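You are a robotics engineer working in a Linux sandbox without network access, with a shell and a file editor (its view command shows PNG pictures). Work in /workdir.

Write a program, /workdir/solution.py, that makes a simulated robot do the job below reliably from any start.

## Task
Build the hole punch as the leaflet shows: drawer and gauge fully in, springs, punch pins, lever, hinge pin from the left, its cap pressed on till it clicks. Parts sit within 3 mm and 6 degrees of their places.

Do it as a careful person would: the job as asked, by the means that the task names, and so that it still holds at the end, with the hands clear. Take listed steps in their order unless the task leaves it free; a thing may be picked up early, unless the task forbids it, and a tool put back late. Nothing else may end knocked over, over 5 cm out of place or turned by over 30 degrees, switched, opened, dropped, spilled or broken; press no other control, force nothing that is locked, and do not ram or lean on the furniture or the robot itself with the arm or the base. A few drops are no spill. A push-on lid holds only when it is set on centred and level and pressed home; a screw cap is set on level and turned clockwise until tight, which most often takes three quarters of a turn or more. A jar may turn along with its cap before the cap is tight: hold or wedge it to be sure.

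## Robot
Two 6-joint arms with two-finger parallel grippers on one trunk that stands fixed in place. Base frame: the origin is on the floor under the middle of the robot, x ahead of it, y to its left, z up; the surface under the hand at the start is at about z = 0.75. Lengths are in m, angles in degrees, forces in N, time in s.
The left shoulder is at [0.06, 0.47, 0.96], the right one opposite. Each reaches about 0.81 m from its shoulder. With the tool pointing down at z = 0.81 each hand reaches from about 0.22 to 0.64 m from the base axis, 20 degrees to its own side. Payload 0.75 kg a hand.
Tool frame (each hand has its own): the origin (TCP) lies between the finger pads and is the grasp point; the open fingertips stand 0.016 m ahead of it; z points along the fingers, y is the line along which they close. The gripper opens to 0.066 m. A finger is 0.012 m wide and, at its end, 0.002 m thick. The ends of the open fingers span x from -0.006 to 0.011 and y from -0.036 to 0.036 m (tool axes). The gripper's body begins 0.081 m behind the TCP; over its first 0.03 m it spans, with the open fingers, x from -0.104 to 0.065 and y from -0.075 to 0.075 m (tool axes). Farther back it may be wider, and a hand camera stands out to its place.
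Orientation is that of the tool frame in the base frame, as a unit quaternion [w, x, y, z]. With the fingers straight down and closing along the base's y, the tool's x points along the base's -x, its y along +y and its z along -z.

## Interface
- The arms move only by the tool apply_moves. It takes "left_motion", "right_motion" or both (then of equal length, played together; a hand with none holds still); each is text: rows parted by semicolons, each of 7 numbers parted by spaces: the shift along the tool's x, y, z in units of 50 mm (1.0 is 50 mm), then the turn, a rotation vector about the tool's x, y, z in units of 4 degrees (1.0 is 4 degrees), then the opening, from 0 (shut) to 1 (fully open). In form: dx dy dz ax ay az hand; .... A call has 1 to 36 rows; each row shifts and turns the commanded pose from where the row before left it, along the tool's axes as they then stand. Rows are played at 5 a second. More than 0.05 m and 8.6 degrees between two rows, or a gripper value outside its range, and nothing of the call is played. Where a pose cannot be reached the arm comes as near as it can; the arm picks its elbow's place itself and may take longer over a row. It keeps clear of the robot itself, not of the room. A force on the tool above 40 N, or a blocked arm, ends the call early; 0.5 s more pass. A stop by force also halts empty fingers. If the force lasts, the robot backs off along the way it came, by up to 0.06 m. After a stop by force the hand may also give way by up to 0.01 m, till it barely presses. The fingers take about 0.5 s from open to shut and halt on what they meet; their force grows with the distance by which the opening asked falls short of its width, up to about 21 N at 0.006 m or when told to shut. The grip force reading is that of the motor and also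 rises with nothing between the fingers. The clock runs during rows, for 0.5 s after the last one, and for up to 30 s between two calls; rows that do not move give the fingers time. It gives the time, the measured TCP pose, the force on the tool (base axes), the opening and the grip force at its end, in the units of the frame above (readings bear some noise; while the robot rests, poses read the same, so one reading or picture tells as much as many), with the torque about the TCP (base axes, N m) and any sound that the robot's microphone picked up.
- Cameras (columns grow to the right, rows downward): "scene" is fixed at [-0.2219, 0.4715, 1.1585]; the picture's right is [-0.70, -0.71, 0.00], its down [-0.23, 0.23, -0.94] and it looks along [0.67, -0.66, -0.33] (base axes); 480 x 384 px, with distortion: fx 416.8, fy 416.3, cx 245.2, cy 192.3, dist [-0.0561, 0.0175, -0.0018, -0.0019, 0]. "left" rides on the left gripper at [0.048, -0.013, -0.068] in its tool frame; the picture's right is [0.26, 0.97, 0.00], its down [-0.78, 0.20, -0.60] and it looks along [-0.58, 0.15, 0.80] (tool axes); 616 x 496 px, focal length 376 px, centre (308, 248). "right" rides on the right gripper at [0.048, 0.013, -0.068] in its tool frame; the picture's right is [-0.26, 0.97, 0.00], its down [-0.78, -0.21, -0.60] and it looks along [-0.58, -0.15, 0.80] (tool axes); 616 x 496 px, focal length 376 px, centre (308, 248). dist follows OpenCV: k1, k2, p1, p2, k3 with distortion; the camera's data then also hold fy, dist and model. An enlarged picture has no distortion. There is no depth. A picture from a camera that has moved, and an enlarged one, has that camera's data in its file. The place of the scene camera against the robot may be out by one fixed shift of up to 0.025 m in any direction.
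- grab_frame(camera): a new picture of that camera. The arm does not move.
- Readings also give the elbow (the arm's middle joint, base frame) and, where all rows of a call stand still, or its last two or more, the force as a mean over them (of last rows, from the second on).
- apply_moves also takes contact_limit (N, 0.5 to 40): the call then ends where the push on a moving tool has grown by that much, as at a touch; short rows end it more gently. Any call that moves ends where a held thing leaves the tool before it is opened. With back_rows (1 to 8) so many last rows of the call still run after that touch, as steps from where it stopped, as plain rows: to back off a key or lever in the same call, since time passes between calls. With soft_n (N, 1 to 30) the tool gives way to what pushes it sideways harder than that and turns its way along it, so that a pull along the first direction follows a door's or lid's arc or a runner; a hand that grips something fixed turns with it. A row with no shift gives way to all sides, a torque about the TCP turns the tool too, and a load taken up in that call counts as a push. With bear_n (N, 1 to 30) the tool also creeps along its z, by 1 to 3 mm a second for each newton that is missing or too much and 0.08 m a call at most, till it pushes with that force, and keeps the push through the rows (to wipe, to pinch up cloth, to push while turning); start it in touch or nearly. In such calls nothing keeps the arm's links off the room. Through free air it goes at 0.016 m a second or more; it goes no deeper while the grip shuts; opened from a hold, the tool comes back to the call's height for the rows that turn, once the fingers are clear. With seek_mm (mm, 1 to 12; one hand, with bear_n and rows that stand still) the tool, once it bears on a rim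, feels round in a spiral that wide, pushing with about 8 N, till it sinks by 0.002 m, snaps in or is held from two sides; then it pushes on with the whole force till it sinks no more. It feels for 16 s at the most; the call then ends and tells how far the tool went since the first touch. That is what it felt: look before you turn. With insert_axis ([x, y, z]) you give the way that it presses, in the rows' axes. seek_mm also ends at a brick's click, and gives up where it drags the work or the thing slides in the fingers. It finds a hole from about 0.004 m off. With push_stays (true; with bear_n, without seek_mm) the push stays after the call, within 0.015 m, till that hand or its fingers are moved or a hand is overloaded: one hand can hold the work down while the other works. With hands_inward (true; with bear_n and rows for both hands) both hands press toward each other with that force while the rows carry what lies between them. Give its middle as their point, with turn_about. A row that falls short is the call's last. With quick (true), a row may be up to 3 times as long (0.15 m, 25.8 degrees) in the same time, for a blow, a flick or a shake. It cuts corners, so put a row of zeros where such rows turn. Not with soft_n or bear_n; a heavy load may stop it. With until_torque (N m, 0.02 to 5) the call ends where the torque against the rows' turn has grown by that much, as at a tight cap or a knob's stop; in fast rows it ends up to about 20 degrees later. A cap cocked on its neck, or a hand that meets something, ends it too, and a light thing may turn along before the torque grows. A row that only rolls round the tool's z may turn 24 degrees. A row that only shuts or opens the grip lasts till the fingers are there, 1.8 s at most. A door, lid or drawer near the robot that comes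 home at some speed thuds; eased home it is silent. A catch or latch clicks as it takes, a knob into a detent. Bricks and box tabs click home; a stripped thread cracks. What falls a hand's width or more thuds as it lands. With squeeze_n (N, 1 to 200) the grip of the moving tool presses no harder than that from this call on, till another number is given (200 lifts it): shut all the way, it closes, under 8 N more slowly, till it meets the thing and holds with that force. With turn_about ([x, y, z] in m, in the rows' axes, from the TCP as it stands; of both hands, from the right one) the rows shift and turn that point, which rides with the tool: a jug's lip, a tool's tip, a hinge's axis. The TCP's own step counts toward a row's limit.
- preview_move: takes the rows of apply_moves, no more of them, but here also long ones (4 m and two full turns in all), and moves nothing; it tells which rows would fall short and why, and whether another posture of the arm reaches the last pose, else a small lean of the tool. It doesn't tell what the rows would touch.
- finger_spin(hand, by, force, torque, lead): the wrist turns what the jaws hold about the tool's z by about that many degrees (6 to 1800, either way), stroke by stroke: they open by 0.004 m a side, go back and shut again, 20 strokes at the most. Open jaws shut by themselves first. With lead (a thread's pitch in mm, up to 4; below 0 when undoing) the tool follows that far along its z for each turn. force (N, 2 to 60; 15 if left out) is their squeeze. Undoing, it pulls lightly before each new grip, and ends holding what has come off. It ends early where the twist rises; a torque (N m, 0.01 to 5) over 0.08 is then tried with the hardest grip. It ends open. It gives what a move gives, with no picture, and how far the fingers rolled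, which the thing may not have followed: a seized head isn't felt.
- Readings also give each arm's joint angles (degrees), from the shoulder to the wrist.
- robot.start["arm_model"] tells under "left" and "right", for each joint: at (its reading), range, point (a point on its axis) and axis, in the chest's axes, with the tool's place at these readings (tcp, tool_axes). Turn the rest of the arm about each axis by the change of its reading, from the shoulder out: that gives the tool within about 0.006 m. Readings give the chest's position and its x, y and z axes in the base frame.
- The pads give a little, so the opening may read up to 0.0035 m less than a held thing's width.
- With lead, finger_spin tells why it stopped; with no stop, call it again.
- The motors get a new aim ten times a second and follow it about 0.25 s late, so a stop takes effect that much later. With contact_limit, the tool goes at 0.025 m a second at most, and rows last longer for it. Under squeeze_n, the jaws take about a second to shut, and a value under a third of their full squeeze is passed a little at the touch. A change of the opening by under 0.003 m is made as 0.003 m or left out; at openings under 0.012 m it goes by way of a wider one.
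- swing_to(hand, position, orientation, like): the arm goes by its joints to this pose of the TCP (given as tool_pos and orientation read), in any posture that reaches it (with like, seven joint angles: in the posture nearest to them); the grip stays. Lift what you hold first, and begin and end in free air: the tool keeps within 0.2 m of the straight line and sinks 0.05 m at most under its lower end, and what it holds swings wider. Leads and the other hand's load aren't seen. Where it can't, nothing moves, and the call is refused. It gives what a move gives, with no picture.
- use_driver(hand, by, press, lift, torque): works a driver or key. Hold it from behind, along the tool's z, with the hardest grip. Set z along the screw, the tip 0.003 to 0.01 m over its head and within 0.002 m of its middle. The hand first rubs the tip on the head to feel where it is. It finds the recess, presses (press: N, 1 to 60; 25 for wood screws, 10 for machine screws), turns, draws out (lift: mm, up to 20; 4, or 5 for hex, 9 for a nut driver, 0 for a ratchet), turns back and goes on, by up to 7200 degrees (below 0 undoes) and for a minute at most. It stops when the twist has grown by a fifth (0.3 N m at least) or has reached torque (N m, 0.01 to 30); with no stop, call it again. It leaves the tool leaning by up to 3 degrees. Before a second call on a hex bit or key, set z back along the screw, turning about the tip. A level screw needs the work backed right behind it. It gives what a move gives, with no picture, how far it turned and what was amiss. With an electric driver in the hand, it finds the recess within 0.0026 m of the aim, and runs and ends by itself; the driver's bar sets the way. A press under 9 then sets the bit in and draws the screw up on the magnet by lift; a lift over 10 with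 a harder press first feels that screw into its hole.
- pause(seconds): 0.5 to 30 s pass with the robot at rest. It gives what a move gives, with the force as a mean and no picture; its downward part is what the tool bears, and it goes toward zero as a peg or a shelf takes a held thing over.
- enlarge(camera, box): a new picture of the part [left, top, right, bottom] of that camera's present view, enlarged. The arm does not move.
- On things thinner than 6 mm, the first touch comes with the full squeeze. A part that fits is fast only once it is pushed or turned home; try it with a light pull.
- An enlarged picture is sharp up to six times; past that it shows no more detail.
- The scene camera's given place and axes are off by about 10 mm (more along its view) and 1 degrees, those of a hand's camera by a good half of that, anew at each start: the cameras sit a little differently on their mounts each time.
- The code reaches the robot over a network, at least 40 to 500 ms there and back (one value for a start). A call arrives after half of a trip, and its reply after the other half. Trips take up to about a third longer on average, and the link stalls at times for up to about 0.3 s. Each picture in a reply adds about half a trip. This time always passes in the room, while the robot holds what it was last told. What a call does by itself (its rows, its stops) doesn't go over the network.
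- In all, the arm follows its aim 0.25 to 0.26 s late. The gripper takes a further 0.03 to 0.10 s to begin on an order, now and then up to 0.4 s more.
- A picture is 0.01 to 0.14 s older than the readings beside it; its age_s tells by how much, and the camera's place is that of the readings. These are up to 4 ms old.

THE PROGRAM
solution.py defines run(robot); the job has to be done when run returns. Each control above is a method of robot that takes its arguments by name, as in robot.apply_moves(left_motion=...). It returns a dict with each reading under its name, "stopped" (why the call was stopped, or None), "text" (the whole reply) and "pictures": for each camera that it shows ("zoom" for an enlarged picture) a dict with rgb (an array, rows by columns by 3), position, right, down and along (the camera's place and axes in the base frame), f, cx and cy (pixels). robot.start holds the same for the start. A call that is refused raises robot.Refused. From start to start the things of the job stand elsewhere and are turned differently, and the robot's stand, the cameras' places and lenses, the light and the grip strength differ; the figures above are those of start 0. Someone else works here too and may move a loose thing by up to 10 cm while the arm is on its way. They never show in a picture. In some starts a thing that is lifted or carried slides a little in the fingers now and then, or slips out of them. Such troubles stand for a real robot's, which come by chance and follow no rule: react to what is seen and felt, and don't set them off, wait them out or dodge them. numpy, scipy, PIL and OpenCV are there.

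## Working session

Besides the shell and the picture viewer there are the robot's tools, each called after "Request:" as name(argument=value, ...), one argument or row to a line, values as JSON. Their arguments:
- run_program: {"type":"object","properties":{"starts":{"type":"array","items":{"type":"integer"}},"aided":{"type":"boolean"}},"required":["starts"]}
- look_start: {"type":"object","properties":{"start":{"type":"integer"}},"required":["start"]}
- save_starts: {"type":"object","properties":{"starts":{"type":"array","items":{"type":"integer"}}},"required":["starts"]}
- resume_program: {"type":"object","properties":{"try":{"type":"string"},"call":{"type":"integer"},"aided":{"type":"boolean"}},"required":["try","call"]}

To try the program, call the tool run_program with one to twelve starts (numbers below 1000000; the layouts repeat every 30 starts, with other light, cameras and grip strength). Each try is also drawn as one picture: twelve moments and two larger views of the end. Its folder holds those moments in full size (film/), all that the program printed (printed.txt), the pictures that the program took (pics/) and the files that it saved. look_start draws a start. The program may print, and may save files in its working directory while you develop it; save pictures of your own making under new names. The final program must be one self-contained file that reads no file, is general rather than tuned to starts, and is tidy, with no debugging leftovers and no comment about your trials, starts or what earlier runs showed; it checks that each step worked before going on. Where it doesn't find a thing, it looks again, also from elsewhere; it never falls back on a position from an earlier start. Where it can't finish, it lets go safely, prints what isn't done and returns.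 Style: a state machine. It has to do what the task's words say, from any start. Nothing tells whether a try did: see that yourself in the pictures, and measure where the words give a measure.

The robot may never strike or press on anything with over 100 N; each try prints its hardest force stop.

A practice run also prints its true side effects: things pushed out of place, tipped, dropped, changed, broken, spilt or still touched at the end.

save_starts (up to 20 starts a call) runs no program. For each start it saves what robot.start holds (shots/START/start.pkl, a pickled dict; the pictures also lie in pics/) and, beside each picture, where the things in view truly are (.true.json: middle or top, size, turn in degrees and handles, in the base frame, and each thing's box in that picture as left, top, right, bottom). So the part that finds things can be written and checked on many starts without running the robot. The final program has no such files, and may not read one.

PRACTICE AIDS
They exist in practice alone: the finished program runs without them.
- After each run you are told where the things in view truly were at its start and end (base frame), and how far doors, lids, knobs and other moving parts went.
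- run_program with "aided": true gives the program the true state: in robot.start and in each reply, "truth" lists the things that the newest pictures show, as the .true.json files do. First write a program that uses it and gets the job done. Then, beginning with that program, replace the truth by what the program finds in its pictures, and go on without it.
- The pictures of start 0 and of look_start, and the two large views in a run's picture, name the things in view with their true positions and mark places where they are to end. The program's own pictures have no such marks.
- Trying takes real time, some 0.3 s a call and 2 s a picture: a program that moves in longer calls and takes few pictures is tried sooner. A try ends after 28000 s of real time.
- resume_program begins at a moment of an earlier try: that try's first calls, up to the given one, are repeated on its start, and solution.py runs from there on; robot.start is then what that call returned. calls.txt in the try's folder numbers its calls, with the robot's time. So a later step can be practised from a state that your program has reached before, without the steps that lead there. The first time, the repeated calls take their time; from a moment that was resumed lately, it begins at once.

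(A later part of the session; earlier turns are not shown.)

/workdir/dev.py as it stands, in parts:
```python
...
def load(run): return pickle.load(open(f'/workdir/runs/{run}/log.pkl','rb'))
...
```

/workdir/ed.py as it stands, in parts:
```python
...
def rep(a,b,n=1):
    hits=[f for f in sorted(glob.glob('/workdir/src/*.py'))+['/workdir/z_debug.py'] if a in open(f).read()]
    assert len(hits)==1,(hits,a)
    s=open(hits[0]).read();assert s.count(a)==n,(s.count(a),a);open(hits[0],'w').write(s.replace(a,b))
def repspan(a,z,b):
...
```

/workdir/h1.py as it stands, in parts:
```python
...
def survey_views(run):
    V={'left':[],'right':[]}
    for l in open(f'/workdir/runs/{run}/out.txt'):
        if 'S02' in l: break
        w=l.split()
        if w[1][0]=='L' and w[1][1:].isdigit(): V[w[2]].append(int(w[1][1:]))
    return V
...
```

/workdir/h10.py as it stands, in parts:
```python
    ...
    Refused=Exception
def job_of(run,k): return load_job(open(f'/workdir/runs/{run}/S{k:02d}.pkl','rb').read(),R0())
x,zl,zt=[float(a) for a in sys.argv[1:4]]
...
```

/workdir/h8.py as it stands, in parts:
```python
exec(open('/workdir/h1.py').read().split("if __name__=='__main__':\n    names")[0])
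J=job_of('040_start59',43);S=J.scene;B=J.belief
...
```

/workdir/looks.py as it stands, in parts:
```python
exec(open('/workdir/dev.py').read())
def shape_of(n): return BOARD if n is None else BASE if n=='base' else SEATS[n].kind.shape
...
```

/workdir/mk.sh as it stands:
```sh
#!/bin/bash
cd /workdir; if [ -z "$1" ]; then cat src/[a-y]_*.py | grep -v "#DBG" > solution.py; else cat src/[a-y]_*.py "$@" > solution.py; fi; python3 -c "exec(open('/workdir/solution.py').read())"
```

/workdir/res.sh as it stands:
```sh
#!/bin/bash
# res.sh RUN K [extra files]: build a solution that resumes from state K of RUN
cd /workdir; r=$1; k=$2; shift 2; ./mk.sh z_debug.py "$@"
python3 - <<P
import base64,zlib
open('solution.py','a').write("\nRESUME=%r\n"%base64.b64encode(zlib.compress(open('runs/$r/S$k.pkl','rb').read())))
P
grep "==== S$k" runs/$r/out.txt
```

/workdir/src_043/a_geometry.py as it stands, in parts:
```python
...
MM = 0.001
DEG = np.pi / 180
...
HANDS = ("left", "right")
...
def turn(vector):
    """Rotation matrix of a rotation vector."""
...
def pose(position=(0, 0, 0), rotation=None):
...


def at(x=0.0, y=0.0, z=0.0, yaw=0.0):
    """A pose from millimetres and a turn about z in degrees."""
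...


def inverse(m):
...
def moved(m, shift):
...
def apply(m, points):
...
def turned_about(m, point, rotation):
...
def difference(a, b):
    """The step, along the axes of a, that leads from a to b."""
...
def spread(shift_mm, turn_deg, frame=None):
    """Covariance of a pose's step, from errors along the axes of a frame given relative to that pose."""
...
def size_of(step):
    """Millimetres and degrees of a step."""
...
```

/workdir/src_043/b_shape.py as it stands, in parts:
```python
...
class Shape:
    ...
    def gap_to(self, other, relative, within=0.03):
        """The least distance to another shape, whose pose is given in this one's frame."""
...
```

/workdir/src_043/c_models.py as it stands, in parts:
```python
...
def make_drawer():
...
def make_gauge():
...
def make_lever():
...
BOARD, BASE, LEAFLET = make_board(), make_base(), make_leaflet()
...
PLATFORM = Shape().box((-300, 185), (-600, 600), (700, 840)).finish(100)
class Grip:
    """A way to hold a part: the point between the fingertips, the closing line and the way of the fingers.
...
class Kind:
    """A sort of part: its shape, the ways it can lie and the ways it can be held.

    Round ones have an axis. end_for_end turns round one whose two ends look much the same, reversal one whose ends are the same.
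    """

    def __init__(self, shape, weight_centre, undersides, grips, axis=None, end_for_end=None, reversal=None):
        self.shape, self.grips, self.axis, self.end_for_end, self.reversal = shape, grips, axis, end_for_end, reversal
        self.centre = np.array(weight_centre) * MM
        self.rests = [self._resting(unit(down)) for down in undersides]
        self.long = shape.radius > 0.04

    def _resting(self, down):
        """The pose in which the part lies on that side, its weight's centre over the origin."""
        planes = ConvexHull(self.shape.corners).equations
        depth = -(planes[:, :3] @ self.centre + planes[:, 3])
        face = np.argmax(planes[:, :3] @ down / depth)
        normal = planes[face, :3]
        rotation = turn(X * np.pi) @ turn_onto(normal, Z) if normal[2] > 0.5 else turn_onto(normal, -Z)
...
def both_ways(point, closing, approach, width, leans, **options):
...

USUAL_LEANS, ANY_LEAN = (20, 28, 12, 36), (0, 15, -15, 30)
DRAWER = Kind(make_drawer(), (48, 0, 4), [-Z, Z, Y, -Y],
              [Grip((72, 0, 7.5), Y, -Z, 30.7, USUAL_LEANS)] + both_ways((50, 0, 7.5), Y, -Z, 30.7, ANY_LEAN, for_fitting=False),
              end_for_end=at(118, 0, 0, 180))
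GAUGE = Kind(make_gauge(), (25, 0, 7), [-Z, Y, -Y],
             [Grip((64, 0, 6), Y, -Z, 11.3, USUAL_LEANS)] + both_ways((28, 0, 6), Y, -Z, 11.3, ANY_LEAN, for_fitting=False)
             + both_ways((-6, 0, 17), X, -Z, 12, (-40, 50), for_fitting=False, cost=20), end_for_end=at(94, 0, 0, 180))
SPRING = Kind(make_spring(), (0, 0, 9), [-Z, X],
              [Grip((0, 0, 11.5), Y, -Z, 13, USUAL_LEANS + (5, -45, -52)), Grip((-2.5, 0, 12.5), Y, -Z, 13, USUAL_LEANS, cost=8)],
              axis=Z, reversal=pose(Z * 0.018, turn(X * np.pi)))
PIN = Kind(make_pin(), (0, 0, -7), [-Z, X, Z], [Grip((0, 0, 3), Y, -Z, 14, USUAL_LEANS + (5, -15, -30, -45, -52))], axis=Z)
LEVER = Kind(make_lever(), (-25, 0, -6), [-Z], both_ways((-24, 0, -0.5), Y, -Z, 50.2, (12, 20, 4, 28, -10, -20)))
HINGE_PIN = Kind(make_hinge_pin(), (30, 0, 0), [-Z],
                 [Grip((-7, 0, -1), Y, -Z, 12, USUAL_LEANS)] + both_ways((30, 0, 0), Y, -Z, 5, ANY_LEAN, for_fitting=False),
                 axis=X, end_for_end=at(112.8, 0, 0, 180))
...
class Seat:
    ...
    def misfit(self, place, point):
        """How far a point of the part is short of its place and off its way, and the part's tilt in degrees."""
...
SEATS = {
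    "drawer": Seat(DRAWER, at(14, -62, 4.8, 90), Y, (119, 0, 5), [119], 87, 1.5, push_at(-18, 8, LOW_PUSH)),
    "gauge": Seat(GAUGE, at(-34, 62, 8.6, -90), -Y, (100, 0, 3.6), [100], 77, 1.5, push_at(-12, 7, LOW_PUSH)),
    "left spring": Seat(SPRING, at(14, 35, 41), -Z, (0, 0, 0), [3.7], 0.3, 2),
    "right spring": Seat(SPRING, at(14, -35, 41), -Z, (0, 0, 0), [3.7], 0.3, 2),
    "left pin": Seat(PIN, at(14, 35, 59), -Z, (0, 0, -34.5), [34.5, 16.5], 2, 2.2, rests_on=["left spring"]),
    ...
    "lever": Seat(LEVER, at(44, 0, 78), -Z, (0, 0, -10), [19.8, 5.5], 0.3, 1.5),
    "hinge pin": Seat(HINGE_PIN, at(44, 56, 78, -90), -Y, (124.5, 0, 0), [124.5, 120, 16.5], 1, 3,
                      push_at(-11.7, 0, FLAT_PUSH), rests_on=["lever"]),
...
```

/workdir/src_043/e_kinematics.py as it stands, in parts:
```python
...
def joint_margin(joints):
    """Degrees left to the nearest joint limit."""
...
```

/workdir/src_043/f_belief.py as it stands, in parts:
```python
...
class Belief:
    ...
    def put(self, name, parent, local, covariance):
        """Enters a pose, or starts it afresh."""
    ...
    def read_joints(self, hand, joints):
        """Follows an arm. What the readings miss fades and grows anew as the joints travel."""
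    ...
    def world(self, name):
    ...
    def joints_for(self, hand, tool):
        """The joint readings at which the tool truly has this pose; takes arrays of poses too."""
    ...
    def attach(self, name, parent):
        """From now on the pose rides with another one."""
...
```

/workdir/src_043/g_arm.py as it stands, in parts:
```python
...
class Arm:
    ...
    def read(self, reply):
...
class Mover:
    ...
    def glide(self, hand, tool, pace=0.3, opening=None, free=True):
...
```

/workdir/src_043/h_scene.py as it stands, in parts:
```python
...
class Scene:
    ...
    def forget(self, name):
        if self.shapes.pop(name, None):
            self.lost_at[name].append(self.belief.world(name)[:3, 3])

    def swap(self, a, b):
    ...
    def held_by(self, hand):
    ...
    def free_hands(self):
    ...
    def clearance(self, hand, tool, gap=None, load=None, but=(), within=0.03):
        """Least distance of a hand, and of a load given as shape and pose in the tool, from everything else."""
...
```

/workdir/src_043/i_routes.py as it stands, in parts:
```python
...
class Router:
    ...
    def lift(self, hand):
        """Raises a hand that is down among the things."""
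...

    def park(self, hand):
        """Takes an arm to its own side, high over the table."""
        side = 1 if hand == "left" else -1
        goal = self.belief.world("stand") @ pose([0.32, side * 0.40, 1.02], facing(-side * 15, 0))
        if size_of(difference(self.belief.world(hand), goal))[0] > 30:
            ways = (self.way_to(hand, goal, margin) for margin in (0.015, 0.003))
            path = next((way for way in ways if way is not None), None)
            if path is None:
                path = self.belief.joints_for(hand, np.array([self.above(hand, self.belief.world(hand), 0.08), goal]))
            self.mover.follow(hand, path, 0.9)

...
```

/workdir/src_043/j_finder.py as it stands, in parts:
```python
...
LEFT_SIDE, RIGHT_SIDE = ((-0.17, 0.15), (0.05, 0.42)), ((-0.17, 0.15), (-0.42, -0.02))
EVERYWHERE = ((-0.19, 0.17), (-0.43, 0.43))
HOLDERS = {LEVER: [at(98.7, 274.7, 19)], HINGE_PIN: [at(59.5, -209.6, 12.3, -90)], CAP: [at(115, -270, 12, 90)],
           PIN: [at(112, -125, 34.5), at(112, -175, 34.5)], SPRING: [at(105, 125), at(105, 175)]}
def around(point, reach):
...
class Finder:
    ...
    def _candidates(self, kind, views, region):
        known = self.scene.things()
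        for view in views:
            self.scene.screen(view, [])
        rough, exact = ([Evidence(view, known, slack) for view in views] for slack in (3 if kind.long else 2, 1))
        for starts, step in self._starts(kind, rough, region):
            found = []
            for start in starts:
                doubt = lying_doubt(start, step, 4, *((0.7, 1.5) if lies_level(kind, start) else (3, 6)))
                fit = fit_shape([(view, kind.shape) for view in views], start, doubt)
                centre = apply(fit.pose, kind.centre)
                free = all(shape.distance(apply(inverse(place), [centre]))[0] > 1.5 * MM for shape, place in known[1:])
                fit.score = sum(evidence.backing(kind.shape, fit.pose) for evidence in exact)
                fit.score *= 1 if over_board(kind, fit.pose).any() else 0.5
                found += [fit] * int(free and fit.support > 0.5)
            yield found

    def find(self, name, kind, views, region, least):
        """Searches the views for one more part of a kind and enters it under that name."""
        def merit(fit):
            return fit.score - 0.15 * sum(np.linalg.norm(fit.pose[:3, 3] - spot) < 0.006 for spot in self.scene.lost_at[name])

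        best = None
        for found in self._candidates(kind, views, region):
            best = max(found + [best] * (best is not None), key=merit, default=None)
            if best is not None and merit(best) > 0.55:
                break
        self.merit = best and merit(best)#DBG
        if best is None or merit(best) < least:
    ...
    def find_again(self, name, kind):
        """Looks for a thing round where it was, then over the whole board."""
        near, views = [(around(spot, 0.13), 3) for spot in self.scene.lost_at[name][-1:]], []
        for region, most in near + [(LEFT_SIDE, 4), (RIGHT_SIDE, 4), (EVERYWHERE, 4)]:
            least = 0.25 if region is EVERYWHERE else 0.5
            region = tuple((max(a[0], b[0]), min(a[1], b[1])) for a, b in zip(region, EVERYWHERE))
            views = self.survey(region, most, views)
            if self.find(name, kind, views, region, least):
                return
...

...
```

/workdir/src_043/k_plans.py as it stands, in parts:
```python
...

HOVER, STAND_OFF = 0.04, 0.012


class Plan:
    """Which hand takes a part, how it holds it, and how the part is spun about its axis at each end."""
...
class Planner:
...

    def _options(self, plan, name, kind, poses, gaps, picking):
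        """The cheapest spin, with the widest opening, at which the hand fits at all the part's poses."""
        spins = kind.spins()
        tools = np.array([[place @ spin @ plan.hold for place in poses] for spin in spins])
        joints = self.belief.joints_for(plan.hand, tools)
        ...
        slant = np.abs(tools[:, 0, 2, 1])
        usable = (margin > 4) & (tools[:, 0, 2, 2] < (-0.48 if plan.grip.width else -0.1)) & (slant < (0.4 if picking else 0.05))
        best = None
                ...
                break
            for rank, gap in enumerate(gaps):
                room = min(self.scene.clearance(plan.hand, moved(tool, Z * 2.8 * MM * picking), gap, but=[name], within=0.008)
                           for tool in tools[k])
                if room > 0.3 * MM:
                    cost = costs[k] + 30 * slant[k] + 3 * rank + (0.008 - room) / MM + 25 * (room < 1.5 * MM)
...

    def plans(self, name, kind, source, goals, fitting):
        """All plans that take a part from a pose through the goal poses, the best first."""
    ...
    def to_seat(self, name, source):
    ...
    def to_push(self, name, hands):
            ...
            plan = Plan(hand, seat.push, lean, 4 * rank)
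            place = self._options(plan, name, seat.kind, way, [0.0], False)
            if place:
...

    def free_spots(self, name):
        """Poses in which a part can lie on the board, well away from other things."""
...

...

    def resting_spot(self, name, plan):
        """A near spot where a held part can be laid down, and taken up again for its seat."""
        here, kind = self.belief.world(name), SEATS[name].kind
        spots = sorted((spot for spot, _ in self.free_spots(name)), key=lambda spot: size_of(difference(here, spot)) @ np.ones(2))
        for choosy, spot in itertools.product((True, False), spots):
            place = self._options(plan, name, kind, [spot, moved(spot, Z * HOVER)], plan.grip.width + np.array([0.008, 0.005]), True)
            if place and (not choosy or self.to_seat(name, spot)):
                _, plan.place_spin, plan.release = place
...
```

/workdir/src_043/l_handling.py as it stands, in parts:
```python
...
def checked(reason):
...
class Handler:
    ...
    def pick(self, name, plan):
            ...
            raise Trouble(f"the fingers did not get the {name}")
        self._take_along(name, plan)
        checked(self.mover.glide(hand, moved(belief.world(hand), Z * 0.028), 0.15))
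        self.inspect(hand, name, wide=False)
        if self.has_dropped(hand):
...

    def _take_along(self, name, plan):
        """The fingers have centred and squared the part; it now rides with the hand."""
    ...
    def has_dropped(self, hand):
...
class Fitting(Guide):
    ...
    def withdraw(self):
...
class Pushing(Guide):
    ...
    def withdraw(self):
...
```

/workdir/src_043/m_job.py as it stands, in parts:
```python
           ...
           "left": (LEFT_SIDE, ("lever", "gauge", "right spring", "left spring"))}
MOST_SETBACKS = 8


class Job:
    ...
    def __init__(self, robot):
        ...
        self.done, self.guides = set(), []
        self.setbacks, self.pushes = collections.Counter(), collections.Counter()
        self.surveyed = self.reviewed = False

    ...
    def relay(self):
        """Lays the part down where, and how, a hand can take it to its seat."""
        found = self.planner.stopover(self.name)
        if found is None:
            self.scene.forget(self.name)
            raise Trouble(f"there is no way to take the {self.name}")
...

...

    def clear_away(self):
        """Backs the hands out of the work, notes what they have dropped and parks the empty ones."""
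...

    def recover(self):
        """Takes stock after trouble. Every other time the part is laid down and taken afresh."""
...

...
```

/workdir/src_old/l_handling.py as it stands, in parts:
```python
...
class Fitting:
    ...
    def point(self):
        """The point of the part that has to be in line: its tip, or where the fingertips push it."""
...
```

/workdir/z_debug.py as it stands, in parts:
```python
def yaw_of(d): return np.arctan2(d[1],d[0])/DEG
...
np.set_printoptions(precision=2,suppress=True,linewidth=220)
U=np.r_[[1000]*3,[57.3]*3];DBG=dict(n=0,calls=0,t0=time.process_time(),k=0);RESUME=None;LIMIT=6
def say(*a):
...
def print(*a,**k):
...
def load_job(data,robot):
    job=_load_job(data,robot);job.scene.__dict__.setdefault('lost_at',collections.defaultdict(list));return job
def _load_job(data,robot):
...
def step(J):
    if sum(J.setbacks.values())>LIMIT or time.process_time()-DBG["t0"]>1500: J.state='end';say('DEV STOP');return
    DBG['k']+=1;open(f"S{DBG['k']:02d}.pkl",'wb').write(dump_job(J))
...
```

View /workdir/pics/a.png

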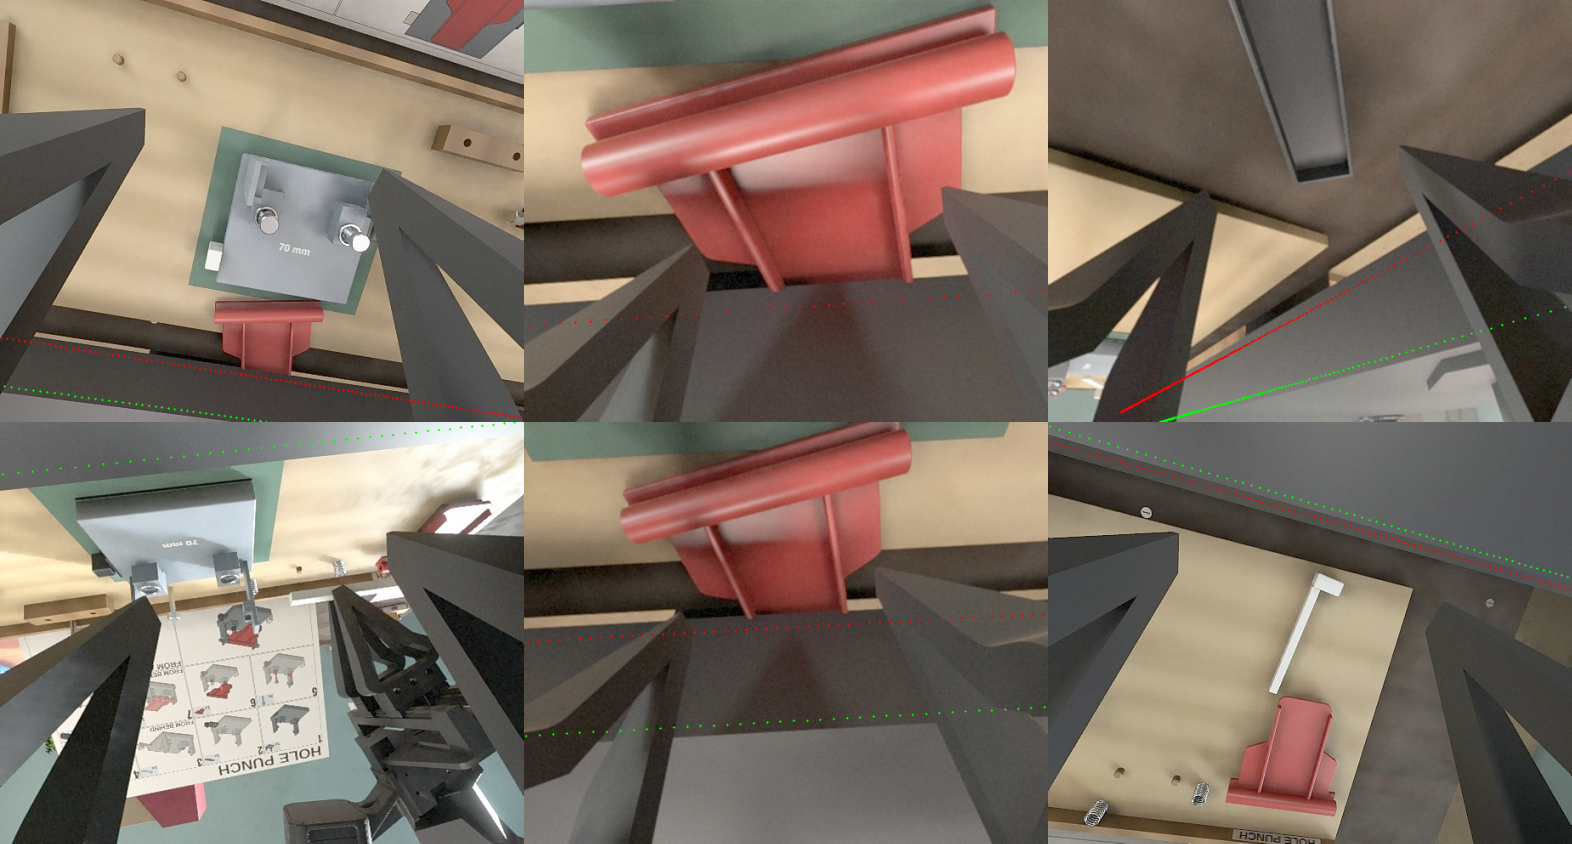

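```bash
cd /workdir && python3 - <<'E'
from ed import *
# grips for a gauge on its side
rep('''GAUGE = Kind(make_gauge(), (25, 0, 7), [-Z, Y, -Y],
             [Grip((64, 0, 6), Y, -Z, 11.3, USUAL_LEANS)] + both_ways((28, 0, 6), Y, -Z, 11.3, ANY_LEAN, for_fitting=False)
             + both_ways((-6, 0, 17), X, -Z, 12, (-40, 50), for_fitting=False, cost=20), end_for_end=at(94, 0, 0, 180))
''','''GAUGE = Kind(make_gauge(), (25, 0, 7), [-Z, Y, -Y],
             [Grip((64, 0, 6), Y, -Z, 11.3, USUAL_LEANS)] + both_ways((28, 0, 6), Y, -Z, 11.3, ANY_LEAN, for_fitting=False)
             + both_ways((-6, 0, 17), X, -Z, 12, (-40, 50), for_fitting=False, cost=20)
             + [grip for side in (Y, -Y) for grip in both_ways((36, 0, 3.65), Z, side, 7.3, ANY_LEAN, for_fitting=False)],
             end_for_end=at(94, 0, 0, 180))
''')
# lost parts are remembered by their middles
rep('''        if self.shapes.pop(name, None):
            self.lost_at[name].append(self.belief.world(name)[:3, 3])
''','''        if name in self.shapes:
            self.lost_at[name].append(apply(self.belief.world(name), self.shapes.pop(name).middle))
''')
rep('''EVERYWHERE = ((-0.19, 0.17), (-0.43, 0.43))
''','''EVERYWHERE = ((-0.2, 0.15), (-0.53, 0.53))
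''')
rep('''                found += [fit] * int(free and fit.support > 0.5)
''','''                found += [fit] * int(free and fit.support > 0.5 and centre[0] < EVERYWHERE[0][1])
''')
rep('''        def merit(fit):
            return fit.score - 0.15 * sum(np.linalg.norm(fit.pose[:3, 3] - spot) < 0.006 for spot in self.scene.lost_at[name])

        best = None
        for found in self._candidates(kind, views, region):
            best = max(found + [best] * (best is not None), key=merit, default=None)
            if best is not None and merit(best) > 0.55:
                break
''','''        def merit(fit):
            return fit.score - 0.15 * sum(np.linalg.norm(apply(fit.pose, kind.shape.middle) - spot) < 0.006 for spot in lost_at)

        best, lost_at = None, self.scene.lost_at[name]
        for found in self._candidates(kind, views, region):
            best = max(found + [best] * (best is not None), key=merit, default=None)
            if best is not None and merit(best) > (1.2 if lost_at and kind.long else 0.55):
                break
''')
rep('''        near, views = [(around(spot, 0.13), 3) for spot in self.scene.lost_at[name][-1:]], []
        for region, most in near + [(LEFT_SIDE, 4), (RIGHT_SIDE, 4), (EVERYWHERE, 4)]:
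''','''        near, views = [(around(spot, reach), 3) for spot in self.scene.lost_at[name][-1:] for reach in (0.13, 0.2)], []
        for region, most in near + [(LEFT_SIDE, 4), (RIGHT_SIDE, 4), (EVERYWHERE, 6)]:
''')
# the way out from under the platform
rep('''    def park(self, hand):
''','''    def draw_out(self, hand):
        """Takes a load from under the platform's edge: level with the board, along the edge as far as need be, and away."""
        tool, (shape, held), things = self.belief.world(hand), self.load(hand), self.scene.things([self.scene.held_by(hand)])
        corners = apply(tool @ held, shape.corners)
        under = PLATFORM.corners[:, 0].max() - apply(inverse(self.belief.world("stand")), corners)[:, 0].min()
        if under < 0:
            return None

        def hindrance(way):
            legs = (np.linspace(a, b, int(np.linalg.norm(b - a) / 0.008) + 2) for a, b in zip(way, way[1:]))
            tools = np.array([moved(tool, shift + 3 * MM * Z) for leg in legs for shift in leg[1:]])
            gaps = [thing.gap_to(shape, inverse(place) @ there @ held, 3 * MM) for thing, place in things for there in tools]
            gaps += [self.scene.clearance(hand, there, within=3 * MM) for there in tools]
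            return (3 * MM - np.array(gaps)).sum() + 0.02 * abs(way[1][1]) + (joint_margin(self.belief.joints_for(hand, tools)).min() < 3)

        up = Z * (1.5 * MM - min(0, corners[:, 2].min()))
        ways = [[up, up + Y * aside, up + Y * aside + X * (under + 0.004)] for aside in np.linspace(-0.18, 0.18, 19)]
        reasons = (self.mover.glide(hand, moved(tool, shift), 0.15, free=False) for shift in min(ways, key=hindrance))
        return next(filter(None, reasons), None)

    def park(self, hand):
''')
rep('''        self._take_along(name, plan)
        checked(''','''        self._take_along(name, plan)
        checked(self.router.draw_out(hand))
        checked(''')
# stopovers in any rest
repspan('''    def free_spots(self, name):''','''    def resting_spot(''','''    def free_spots(self, name, rest):
        """Poses in which a part can lie that way up on the board, well away from other things."""
        kind, things = SEATS[name].kind, self.scene.things([None, name])
        for yaw, x, y in itertools.product(range(0, 360, 30), (-0.1, -0.07, -0.03, 0.02), np.arange(-0.24, 0.25, 0.03)):
            spot = pose([x, y, 0], turn(Z * yaw * DEG)) @ rest
            corners = apply(spot, kind.shape.corners)
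            on_board = corners[:, 0].min() > -0.115 and np.abs(corners[:, 1]).max() < 0.34
            on_mat = ((np.abs(corners[:, 0]) < 0.08) & (np.abs(corners[:, 1]) < 0.09)).any()
            if on_board and not on_mat and BOARD.gap_to(kind.shape, moved(spot, Z * 0.004), 0.004) > 0.002:
                room = min(shape.gap_to(kind.shape, inverse(place) @ spot) for shape, place in things)
                if room > 0.015:
                    yield spot, room

    def _stopovers(self, name, rest):
        """Costs, spots and plans for laying a part down that way up, where it can be set upright and taken to its seat."""
        kind, source, choices, found = SEATS[name].kind, self.belief.world(name), [], []
        for spot, room in self.free_spots(name, rest):
            upright = spot @ inverse(rest) @ kind.rests[0]
            ease = max(joint_margin(self.belief.joints_for(hand, upright @ kind.grips[0].tool(20))) for hand in HANDS)
            if ease > 6:
                distance = np.linalg.norm(spot[:2, 3] - self.belief.world("stand")[:2, 3])
                choices.append((distance - room - min(ease, 25) / 500, [source, spot] + [upright] * (rest is not kind.rests[0])))
        for count, (_, stops) in enumerate(sorted(choices, key=lambda choice: choice[0])):
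            if count > (60 if found else 400):
                break
            legs = (self.plans(name, kind, a, [b, moved(b, Z * HOVER)], False) for a, b in zip(stops, stops[1:]))
            legs = list(itertools.takewhile(bool, legs))
            last = len(legs) == len(stops) - 1 and self.to_seat(name, stops[-1])
            if last:
                found.append((sum(plans[0].cost for plans in legs + [last]), stops[1], legs[0][0]))
        return found

    def stopover(self, name):
        """A free spot on the board that brings a part nearer to being fitted, and the plan to get it there."""
        kind, source = SEATS[name].kind, self.belief.world(name)
        for rest in kind.rests if self.plans(name, kind, source, [source], False) else []:
            found = self._stopovers(name, rest)
            if found:
                return min(found, key=lambda entry: entry[0])[1:]
        return None

''')
rep('''        spots = sorted((spot for spot, _ in self.free_spots(name)), key=lambda spot: size_of(difference(here, spot)) @ np.ones(2))
''','''        spots = [spot for rest in kind.rests for spot in sorted((spot for spot, _ in self.free_spots(name, rest)),
                                                                key=lambda spot: sum(size_of(difference(here, spot))))]
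''')
rep('''        self.setbacks, self.pushes = collections.Counter(), collections.Counter()
''','''        self.setbacks, self.pushes, self.relays = collections.Counter(), collections.Counter(), collections.Counter()
''')
rep('''        found = self.planner.stopover(self.name)
        if found is None:
''','''        self.relays[self.name] += 1
        found = self.planner.stopover(self.name) if self.relays[self.name] <= MOST_RELAYS else None
        if found is None:
''')
rep('''MOST_SETBACKS = 8
''','''MOST_SETBACKS, MOST_RELAYS = 8, 12
''')
repspan('''    def clear_away(self):''','''    def recover(self):''','''    def note_drop(self, hand):
        """A part that has left the fingers on its way in may be in its seat; any other has to be looked for."""
        name = self.scene.held_by(hand)
        if self.handler.has_dropped(hand):
            self.belief.attach(name, "base")
            short, aside, _ = SEATS[name].misfit(self.belief.local[name], SEATS[name].tip)
            if short > SEATS[name].mouths[0] + 0.02 or aside > 0.005:
                self.scene.forget(name)

    def clear_away(self):
        """Backs the hands out of the work, notes what they have dropped and parks the empty ones."""
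        guides, self.guides = self.guides, []
        for guide in guides:
            guide.withdraw()
        for hand in HANDS:
            self.note_drop(hand)
            self.router.lift(hand)
            self.note_drop(hand)
        for hand in self.scene.free_hands():
            self.router.park(hand)

''')
rep("RESUME=None;LIMIT=6","RESUME=None;LIMIT=11")
rep('time.process_time()-DBG["t0"]>1500','time.process_time()-DBG["t0"]>2500')
rep("job.scene.__dict__.setdefault('lost_at',collections.defaultdict(list));return job","job.scene.__dict__.setdefault('lost_at',collections.defaultdict(list));job.__dict__.setdefault('relays',collections.Counter());return job")
E
./mk.sh z_debug.py
cat > k1.py <<'E'
# offline: from random resting poses, is there a chain of plans to the seat?
exec(open('/workdir/dev.py').read());exec(open('/workdir/z_debug.py').read())
def say(*a): pass
class R0:
    Refused=Exception
def job_of(run,k): return load_job(open(f'/workdir/runs/{run}/S{k:02d}.pkl','rb').read(),R0())
def state_for(run,name):
    for l in open(f'/workdir/runs/{run}/out.txt'):
        if '====' in l and f'insert {name} ' in l: return job_of(run,int(l.split()[2][1:]))
def chain_from(J,name,P):
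    J.belief.put(name,None,P,spread(1,1));out=[]
    for i in range(3):
        if J.planner.to_seat(name,J.belief.world(name)): return out+['seat']
        r=J.planner.stopover(name)
        if r is None: return out+['NONE' if J.planner.plans(name,SEATS[name].kind,J.belief.world(name),[J.belief.world(name)],False) else 'NOGRIP']
        J.belief.put(name,None,r[0],spread(1,1));out.append(r[1].hand[0]+str(r[1].lean))
    return out+['LOOP']
if __name__=='__main__':
    name,ri,N=sys.argv[1],[int(c) for c in sys.argv[2]],int(sys.argv[3]);kind=SEATS[name].kind;rng=np.random.default_rng(1)
    span={'gauge':(0.08,0.33),'drawer':(-0.36,-0.08),'lever':(-0.1,0.3),'hinge pin':(-0.3,0.25)}[name];res=collections.Counter()
    for run in sys.argv[4:]:
        J=state_for(run,name);n=0
        while n<N:
            P=pose([rng.uniform(-0.13,0.08),rng.uniform(*span),0],turn(Z*rng.uniform(0,6.283)))@kind.rests[rng.choice(ri)]
            if min(s.gap_to(kind.shape,inverse(p)@P) for s,p in J.scene.things([None,name]))<0.001 or BOARD.gap_to(kind.shape,moved(P,Z*.004),.004)<.002: continue
            n+=1;t=time.process_time();c=chain_from(J,name,P);res[c[-1],len(c)]+=1
            if c[-1]!='seat': print(run,name,(apply(P,kind.centre)[:2]*1000).round(),round(yaw_of(P[:3,0])),P[2,:3].round(1),c,round(time.process_time()-t),'s',flush=True)
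    print(name,dict(res),'cpu',round(time.process_time()))
E
cat > k2.py <<'E'
exec(open('/workdir/k1.py').read().split("if __name__")[0])
J=job_of('043_start2015',25);t=time.time();print(chain_from(J,'gauge',J.belief.world('gauge')),time.time()-t)
J=job_of('043_start2021',55);B=J.belief;p=J.plan
tool=B.world('lever')@p.pick_spin@p.hold;q=B.joints_for(p.hand,tool);J.scene.arms[p.hand].joints=q;J.scene.arms[p.hand].gap=.0494;B.read_joints(p.hand,q);B.attach('lever',p.hand)
J.mover.glide=lambda h,T,*a,**k:print((T-tool)[:3,3]*1000)
t=time.time();J.router.draw_out(p.hand);print(time.time()-t)
E
python3 k2.py
```

```text
['NONE'] 32.046008586883545
[0.28 0.22 3.53]
[   0.28 -139.78    3.53]
[  51.86 -139.78    3.53]
0.9045169353485107
```

```bash
cd /workdir && cat > k3.py <<'E'
exec(open('/workdir/k1.py').read().split("if __name__")[0])
J=job_of('043_start2015',25);P=J.planner;kind=GAUGE;src=J.belief.world('gauge');n='gauge'
print([(p.hand,kind.grips.index(p.grip),p.lean,round(p.cost)) for p in P.plans(n,kind,src,[src],False)], src[2,:3],[r[2,:3] for r in kind.rests])
for rest in kind.rests[1:]:
    c=collections.Counter()
    for spot,room in list(P.free_spots(n,rest))[::2]:
        if spot[1,3]<0: continue
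        up=spot@inverse(rest)@kind.rests[0]
        a=P.plans(n,kind,src,[spot,moved(spot,Z*HOVER)],False);b=P.plans(n,kind,spot,[up,moved(up,Z*HOVER)],False);d=P.to_seat(n,up)
        c[bool(a),bool(b),bool(d)]+=1
        if b: print((spot[:2,3]*1000).round(),round(yaw_of(spot[:3,0])),bool(a),[(p.hand,p.lean,round(p.cost)) for p in b[:2]],bool(d))
    print(c)
E
python3 k3.py | head -70
```

```text
[('left', 6, 0, 6), ('left', 5, 0, 7), ('left', 6, 15, 10), ('left', 5, -15, 13), ('left', 6, 30, 19)] [-0.04 -1.    0.01] [array([0., 0., 1.]), array([-0.04, -1.  ,  0.  ]), array([-0.04,  1.  ,  0.  ])]
Counter({(True, False, True): 47, (False, False, True): 2})
Counter({(False, False, True): 48})
```

```bash
cd /workdir && cat > k3.py <<'E'
exec(open('/workdir/k1.py').read().split("if __name__")[0])
J=job_of('043_start2015',25);P=J.planner;kind=GAUGE;n='gauge';rest=kind.rests[1]
for yaw in range(0,360,30):
    spot=pose([-0.05,0.18,0],turn(Z*yaw*DEG))@rest;up=spot@inverse(rest)@kind.rests[0]
    for g in kind.grips[3:5]:
        for lean in g.leans:
            T=[s@g.tool(lean) for s in (spot,up)]
            if T[0][2,2]<-0.3:
                print(yaw,g.closing,lean,[round(t[2,2],2) for t in T],[(J.belief.joints_for('left',t)/DEG).round() for t in T],[round(J.scene.clearance('left',moved(t,Z*.0028),0.021,but=[n],within=.008)*1000,1) for t in T])
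E
python3 k3.py | sed 's/np.float64//g;s/array//g'
```

```text
0 [1. 0. 0.] -40 [(-0.64), (-0.77)] [([ -54.,   32.,  124., -119.,   34.,  148.]), ([-72.,  81.,  12.,  14., 126.,  21.])] [(-8.3), (-8.7)]
0 [-1. -0. -0.] 50 [(-0.77), (-0.64)] [([-56.,  30., 121., -98.,  24., -54.]), ([ -73.,   82.,   12.,   18.,  133., -157.])] [(-8.0), (-13.2)]
30 [1. 0. 0.] -40 [(-0.64), (-0.77)] [([ -69.,   31.,  126.,  170.,   27., -179.]), ([-66.,  81.,  12.,  -5., 128.,  -8.])] [(-37.0), (-12.7)]
30 [-1. -0. -0.] 50 [(-0.77), (-0.64)] [([-69.,  29., 122., 165.,  12.,   7.]), ([-65.,  82.,  12.,  -6., 136., 171.])] [(-49.5), (-9.1)]
60 [1. 0. 0.] -40 [(-0.64), (-0.77)] [([ -81.,   36.,  114.,  102.,   35., -144.]), ([-59.,  81.,  12., -22., 123., -36.])] [(-50.2), (-21.2)]
60 [-1. -0. -0.] 50 [(-0.77), (-0.64)] [([-78.,  34., 111.,  82.,  27.,  58.]), ([-58.,  82.,  12., -28., 129., 141.])] [(-63.2), (-14.8)]
90 [1. 0. 0.] -40 [(-0.64), (-0.77)] [([ -84.,   45.,   92.,   65.,   57., -130.]), ([-53.,  68.,  38., -31., 100., -53.])] [(-41.9), 8.0]
90 [-1. -0. -0.] 50 [(-0.77), (-0.64)] [([-82.,  43.,  91.,  54.,  51.,  61.]), ([-51.,  78.,  20., -40., 112., 122.])] [(-62.2), 8.0]
120 [1. 0. 0.] -40 [(-0.64), (-0.77)] [([ -82.,   59.,   61.,   47.,   83., -128.]), ([-48.,  52.,  69., -41.,  73., -62.])] [(-37.8), (1.7)]
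120 [-1. -0. -0.] 50 [(-0.77), (-0.64)] [([-80.,  55.,  65.,  40.,  76.,  55.]), ([-46.,  56.,  67., -49.,  79., 122.])] [(-55.2), 8.0]
150 [1. 0. 0.] -40 [(-0.64), (-0.77)] [([ -76.,   83.,   12.,   40.,  118., -128.]), ([-47.,  41.,  93., -56.,  48., -69.])] [(-17.2), (1.9)]
150 [-1. -0. -0.] 50 [(-0.77), (-0.64)] [([-75.,  74.,  26.,  31., 106.,  47.]), ([-44.,  43.,  94., -68.,  53., 123.])] [(-20.6), (0.5)]
180 [1. 0. 0.] -40 [(-0.64), (-0.77)] [([ -69.,   83.,   12.,   25.,  130., -150.]), ([-50.,  32., 111., -83.,  24., -67.])] [(-20.0), 8.0]
180 [-1. -0. -0.] 50 [(-0.77), (-0.64)] [([-68.,  81.,  12.,  20., 123.,  27.]), ([ -48.,   34.,  115., -107.,   32.,  138.])] [(-16.4), (6.2)]
210 [1. 0. 0.] -40 [(-0.64), (-0.77)] [([ -61.,   83.,   12.,    3.,  136., -180.]), ([-60.,  28., 121., 178.,   9.,   0.])] [(-18.2), (-9.5)]
210 [-1. -0. -0.] 50 [(-0.77), (-0.64)] [([-61.,  81.,  12.,   3., 128.,  -0.]), ([ -60.,   30.,  125.,  179.,   25., -181.])] [(-30.6), (-7.5)]
240 [1. 0. 0.] -40 [(-0.64), (-0.77)] [([-53.,  83.,  12., -20., 132., 149.]), ([-72.,  29., 118.,  89.,  26.,  55.])] [(0.7), (-45.1)]
240 [-1. -0. -0.] 50 [(-0.77), (-0.64)] [([-54.,  81.,  12., -15., 125., -29.]), ([ -74.,   31.,  121.,  110.,   35., -147.])] [(6.4), (-26.8)]
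270 [1. 0. 0.] -40 [(-0.64), (-0.77)] [([-47.,  65.,  49., -33., 104., 136.]), ([-79.,  36., 105.,  58.,  49.,  56.])] [(1.4), (-50.7)]
270 [-1. -0. -0.] 50 [(-0.77), (-0.64)] [([-49.,  59.,  57., -27.,  94., -43.]), ([ -82.,   38.,  105.,   69.,   55., -135.])] [(-6.7), (-32.6)]
300 [1. 0. 0.] -40 [(-0.64), (-0.77)] [([-43.,  49.,  83., -48.,  77., 130.]), ([-80.,  45.,  84.,  39.,  72.,  48.])] [(-4.2), (-56.4)]
300 [-1. -0. -0.] 50 [(-0.77), (-0.64)] [([-46.,  45.,  85., -41.,  70., -54.]), ([ -83.,   49.,   81.,   46.,   79., -135.])] [(-4.8), (-41.8)]
330 [1. 0. 0.] -40 [(-0.64), (-0.77)] [([-45.,  38., 108., -72.,  52., 132.]), ([-77.,  58.,  58.,  26.,  96.,  36.])] [(-0.5), (-47.6)]
330 [-1. -0. -0.] 50 [(-0.77), (-0.64)] [([-47.,  35., 107., -61.,  46., -60.]), ([ -79.,   64.,   49.,   32.,  106., -142.])] [(-1.2), (-33.4)]
```

```bash
cd /workdir && python3 - <<'E'
from ed import *
rep('''    Round ones have an axis. end_for_end turns round one whose two ends look much the same, reversal one whose ends are the same.
    """

    def __init__(self, shape, weight_centre, undersides, grips, axis=None, end_for_end=None, reversal=None):
        self.shape, self.grips, self.axis, self.end_for_end, self.reversal = shape, grips, axis, end_for_end, reversal
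''','''    Round ones have an axis. end_for_end turns round one whose two ends look much the same, reversal one whose ends are the same.
    From each of the rolls it tips back upright by itself.
    """

    def __init__(self, shape, weight_centre, undersides, grips, axis=None, end_for_end=None, reversal=None, rolls=()):
        self.shape, self.grips, self.rolls = shape, grips, list(rolls)
        self.axis, self.end_for_end, self.reversal = axis, end_for_end, reversal
''')
rep('''USUAL_LEANS, ANY_LEAN = ''','''def side_grips(point, width):
    """Ways to move a part that lies on its side."""
    return [grip for side in (Y, -Y) for grip in both_ways(point + side * -np.abs(point[1]) - Y * point[1], Z, side, width, ANY_LEAN, for_fitting=False)]


def rolls_on(half_width, degrees):
    """A part's poses when it is tipped on either of its long lower edges."""
    return [turned_about(np.eye(4), Y * side * half_width * MM, turn(X * -side * degrees * DEG)) for side in (1, -1)]


USUAL_LEANS, ANY_LEAN = ''')
rep('''    return [grip for side in (Y, -Y) for grip in both_ways(point + side * -np.abs(point[1]) - Y * point[1], Z, side, width, ANY_LEAN, for_fitting=False)]
''','''    return [grip for side in (1, -1) for grip in both_ways((x, -side * y, width / 2), Z, Y * side, width, ANY_LEAN, for_fitting=False)]
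''')
rep("def side_grips(point, width):","def side_grips(x, y, width):")
repspan('''DRAWER = Kind(''','''SPRING = Kind(''','''DRAWER = Kind(make_drawer(), (48, 0, 4), [-Z, Z, Y, -Y],
              [Grip((72, 0, 7.5), Y, -Z, 30.7, USUAL_LEANS)] + both_ways((50, 0, 7.5), Y, -Z, 30.7, ANY_LEAN, for_fitting=False)
              + side_grips(50, 13, 10.6), end_for_end=at(118, 0, 0, 180), rolls=rolls_on(17.95, 55))
GAUGE = Kind(make_gauge(), (25, 0, 7), [-Z, Y, -Y],
             [Grip((64, 0, 6), Y, -Z, 11.3, USUAL_LEANS)] + both_ways((28, 0, 6), Y, -Z, 11.3, ANY_LEAN, for_fitting=False)
             + side_grips(34, 0, 7.3) + both_ways((-6, 0, 17), X, -Z, 12, (60, -60, 50, -50), for_fitting=False),
             end_for_end=at(94, 0, 0, 180), rolls=rolls_on(9.2, 28))
''')
rep('''    def _options(self, plan, name, kind, poses, gaps, picking):
        """The cheapest spin, with the widest opening, at which the hand fits at all the part's poses."""
        spins = kind.spins()
''','''    def _options(self, plan, name, spins, poses, gaps, most_slant):
        """The cheapest spin, with the widest opening, at which the hand fits at all the part's poses.

        Where the fingers may close aslant the part is on the board, and they may graze that.
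        """
        graze = Z * 2.8 * MM * (most_slant > SQUARE)
''')
rep('''(slant < (0.4 if picking else 0.05))''','''(slant < most_slant)''')
rep('''                room = min(self.scene.clearance(plan.hand, moved(tool, Z * 2.8 * MM * picking), gap, but=[name], within=0.008)
                           for tool in tools[k])
''','''                room = min(self.scene.clearance(plan.hand, moved(tool, graze), gap, but=[name], within=0.008) for tool in tools[k])
''')
rep('''HOVER, STAND_OFF = 0.04, 0.012
''','''HOVER, STAND_OFF = 0.04, 0.012
SQUARE, ASLANT, ROLLED = 0.05, 0.4, 0.6
''')
rep('''        found = []
        for hand, grip in itertools.product(HANDS, kind.grips):
            for rank, lean in enumerate(grip.leans if grip.for_fitting or not fitting else ()):
                plan = Plan(hand, grip, lean, grip.cost + 2.5 * rank)
                pick = self._options(plan, name, kind, [source, moved(source, Z * HOVER)], grip.width + np.array([0.016, 0.009]), True)
                place = pick and self._options(plan, name, kind, goals, grip.width + np.array([0.008, 0.005]), not fitting)
''','''        found, spins, lift = [], kind.spins(), [source, moved(source, Z * HOVER)]
        rolls = kind.rolls if not fitting and source[2, 2] < 0.5 < goals[0][2, 2] else []
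        slant = SQUARE if fitting else ROLLED if rolls else ASLANT
        for hand, grip in itertools.product(HANDS, kind.grips):
            for rank, lean in enumerate(grip.leans if grip.for_fitting or not fitting else ()):
                plan = Plan(hand, grip, lean, grip.cost + 2.5 * rank)
                pick = self._options(plan, name, spins, lift, grip.width + np.array([0.016, 0.009]), ASLANT)
                place = pick and self._options(plan, name, spins + rolls, goals, grip.width + np.array([0.008, 0.005]), slant)
''')
rep('''self._options(plan, name, seat.kind, way, [0.0], False)''','''self._options(plan, name, seat.kind.spins(), way, [0.0], SQUARE)''')
rep('''            place = self._options(plan, name, kind, [spot, moved(spot, Z * HOVER)], plan.grip.width + np.array([0.008, 0.005]), True)
''','''            gaps = plan.grip.width + np.array([0.008, 0.005])
            place = self._options(plan, name, kind.spins(), [spot, moved(spot, Z * HOVER)], gaps, ASLANT)
''')
E
./mk.sh z_debug.py; python3 k2.py; (python3 k1.py gauge 12 14 043_start2015 043_start2019 > k1a.txt 2>&1 &) ; timeout 500 python3 k1.py drawer 23 6 043_start2015 043_start2019; sleep 1; cat k1a.txt
```

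```text
['l0', 'l60', 'seat'] 25.81498432159424
[0.28 0.22 3.53]
[   0.28 -139.78    3.53]
[  51.86 -139.78    3.53]
0.8528175354003906
drawer {('seat', 2): 12} cpu 43
```

```bash
cd /workdir && timeout 560 python3 k1.py lever 0 20 043_start2021 043_start2019; cat k1a.txt
```

```text
043_start2021 lever [-124.  201.] -166 [0. 0. 1.] ['NOGRIP'] 0 s
043_start2021 lever [-117.  157.] -53 [0. 0. 1.] ['NOGRIP'] 0 s
043_start2021 lever [-99. 228.] -114 [0. 0. 1.] ['NOGRIP'] 0 s
043_start2021 lever [-125.  169.] -29 [0. 0. 1.] ['NOGRIP'] 0 s
043_start2021 lever [-108.  153.] 137 [0. 0. 1.] ['NOGRIP'] 0 s
043_start2021 lever [-115.    3.] -85 [0. 0. 1.] ['NOGRIP'] 0 s
043_start2021 lever [-107.  -19.] 102 [0. 0. 1.] ['NOGRIP'] 0 s
043_start2021 lever [-88. 295.] -87 [0. 0. 1.] ['NOGRIP'] 0 s
lever {('NOGRIP', 1): 8, ('seat', 1): 31, ('seat', 2): 1} cpu 11
```

```bash
cd /workdir && python3 - <<'E'
from ed import *
rep('''LEVER = Kind(make_lever(), (-25, 0, -6), [-Z], both_ways((-24, 0, -0.5), Y, -Z, 50.2, (12, 20, 4, 28, -10, -20)))
''','''LEVER = Kind(make_lever(), (-25, 0, -6), [-Z], both_ways((-24, 0, -0.5), Y, -Z, 50.2, (12, 20, 4, 28, -10, -20))
             + both_ways((0, 0, 0.5), X, -Z, 13.9, ANY_LEAN, for_fitting=False, cost=40))
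''')
rep('''              + side_grips(50, 13, 10.6), end_for_end''','''              + both_ways((-8, 0, 10), X, -Z, 20.1, ANY_LEAN, for_fitting=False, cost=40) + side_grips(50, 13, 10.6),
              end_for_end''')
rep('''both_ways((-6, 0, 17), X, -Z, 12, (60, -60, 50, -50), for_fitting=False),''','''both_ways((-6, 0, 17), X, -Z, 12, (0, 15, 60, -60, 50, -50), for_fitting=False, cost=40),''')
E
./mk.sh z_debug.py; cat k1a.txt; timeout 280 python3 k1.py lever 0 30 043_start2021;  timeout 280 python3 k1.py drawer 0 40 043_start2021
```

```text
043_start2021 lever [-124.  201.] -166 [0. 0. 1.] ['NOGRIP'] 0 s
043_start2021 lever [-108.  153.] 137 [0. 0. 1.] ['NOGRIP'] 0 s
043_start2021 lever [-123.  -25.] -117 [0. 0. 1.] ['NOGRIP'] 0 s
lever {('NOGRIP', 1): 3, ('seat', 1): 18, ('seat', 2): 9} cpu 104
043_start2021 drawer [-117. -180.] -53 [-0.  0.  1.] ['NOGRIP'] 0 s
043_start2021 drawer [-125. -171.] -29 [-0.  0.  1.] ['NOGRIP'] 0 s
drawer {('seat', 2): 12, ('seat', 1): 26, ('NOGRIP', 1): 2} cpu 71
```

```bash
cd /workdir && ./res.sh 043_start2015 11 && sed -n 108,114p runs/043_start2015/calls.txt | cut -c1-150; cat k1a.txt
```

```text
[111] ==== S11 recover gauge ('left', 20) cpu 39 t 240.5
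108 231.5 s apply_moves
109 231.6 s enlarge
110 239.7 s apply_moves
111 240.5 s swing_to
112 242.9 s apply_moves
113 247.0 s apply_moves
114 253.7 s apply_moves
```

Request:
resume_program(
  try="043_start2015",
  call=111,
)

```text
start 2015: the program ran to its end; ended at 1330 s after 553 calls; force stops 0; side effects: none; picture: runs/044_start2015/film.png
truly, at the start (base frame, m): chip drawer middle [0.291, -0.4, 0.771], turned -141.0 degrees; paper gauge middle [0.277, 0.187, 0.773], turned 93.0 degrees; return spring middle [0.469, -0.037, 0.771], turned 99.0 degrees; punch pin middle [0.439, -0.222, 0.783], turned 53.0 degrees; return spring middle [0.436, 0.05, 0.771], turned -23.0 degrees; punch pin middle [0.437, -0.325, 0.783], turned -90.0 degrees; punch lever middle [0.379, 0.125, 0.779], turned -90.0 degrees; hinge pin middle [0.384, -0.416, 0.774], turned 0.0 degrees; pin cap middle [0.44, -0.428, 0.774], turned -157.0 degrees; punch base middle [0.325, -0.15, 0.806], turned -90.0 degrees; punch parts board middle [0.345, -0.15, 0.765], turned -90.0 degrees; punch leaflet middle [0.603, -0.13, 0.883], turned -90.0 degrees; index card middle [0.61, 0.22, 0.751], turned -87.0 degrees
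truly, at the end (base frame, m): chip drawer middle [0.34, -0.165, 0.775], turned -91.0 degrees; paper gauge middle [0.292, -0.133, 0.782], turned -91.0 degrees; return spring middle [0.339, -0.188, 0.812], turned 72.0 degrees; return spring middle [0.341, -0.117, 0.812], turned -66.0 degrees; punch lever middle [0.325, -0.152, 0.838], turned -91.0 degrees; hinge pin middle [0.37, -0.153, 0.84], turned -1.0 degrees; pin cap middle [0.369, -0.217, 0.84], turned 1.0 degrees; punch base middle [0.326, -0.152, 0.806], turned -91.0 degrees; punch parts board middle [0.345, -0.15, 0.765], turned -90.0 degrees; punch leaflet middle [0.603, -0.13, 0.883], turned -90.0 degrees; index card middle [0.61, 0.22, 0.751], turned -87.0 degrees
truly, parts that move: white-clipped folder cover turns from 0 (shut) to 182 (open) degrees: -0 at the start, -0 to -0 on the way, -0 at the end; manila folder cover turns from 0 (shut) to 182 (open) degrees: -0 at the start, -0 to -0 on the way, -0 at the end
The hole punch is built.
```

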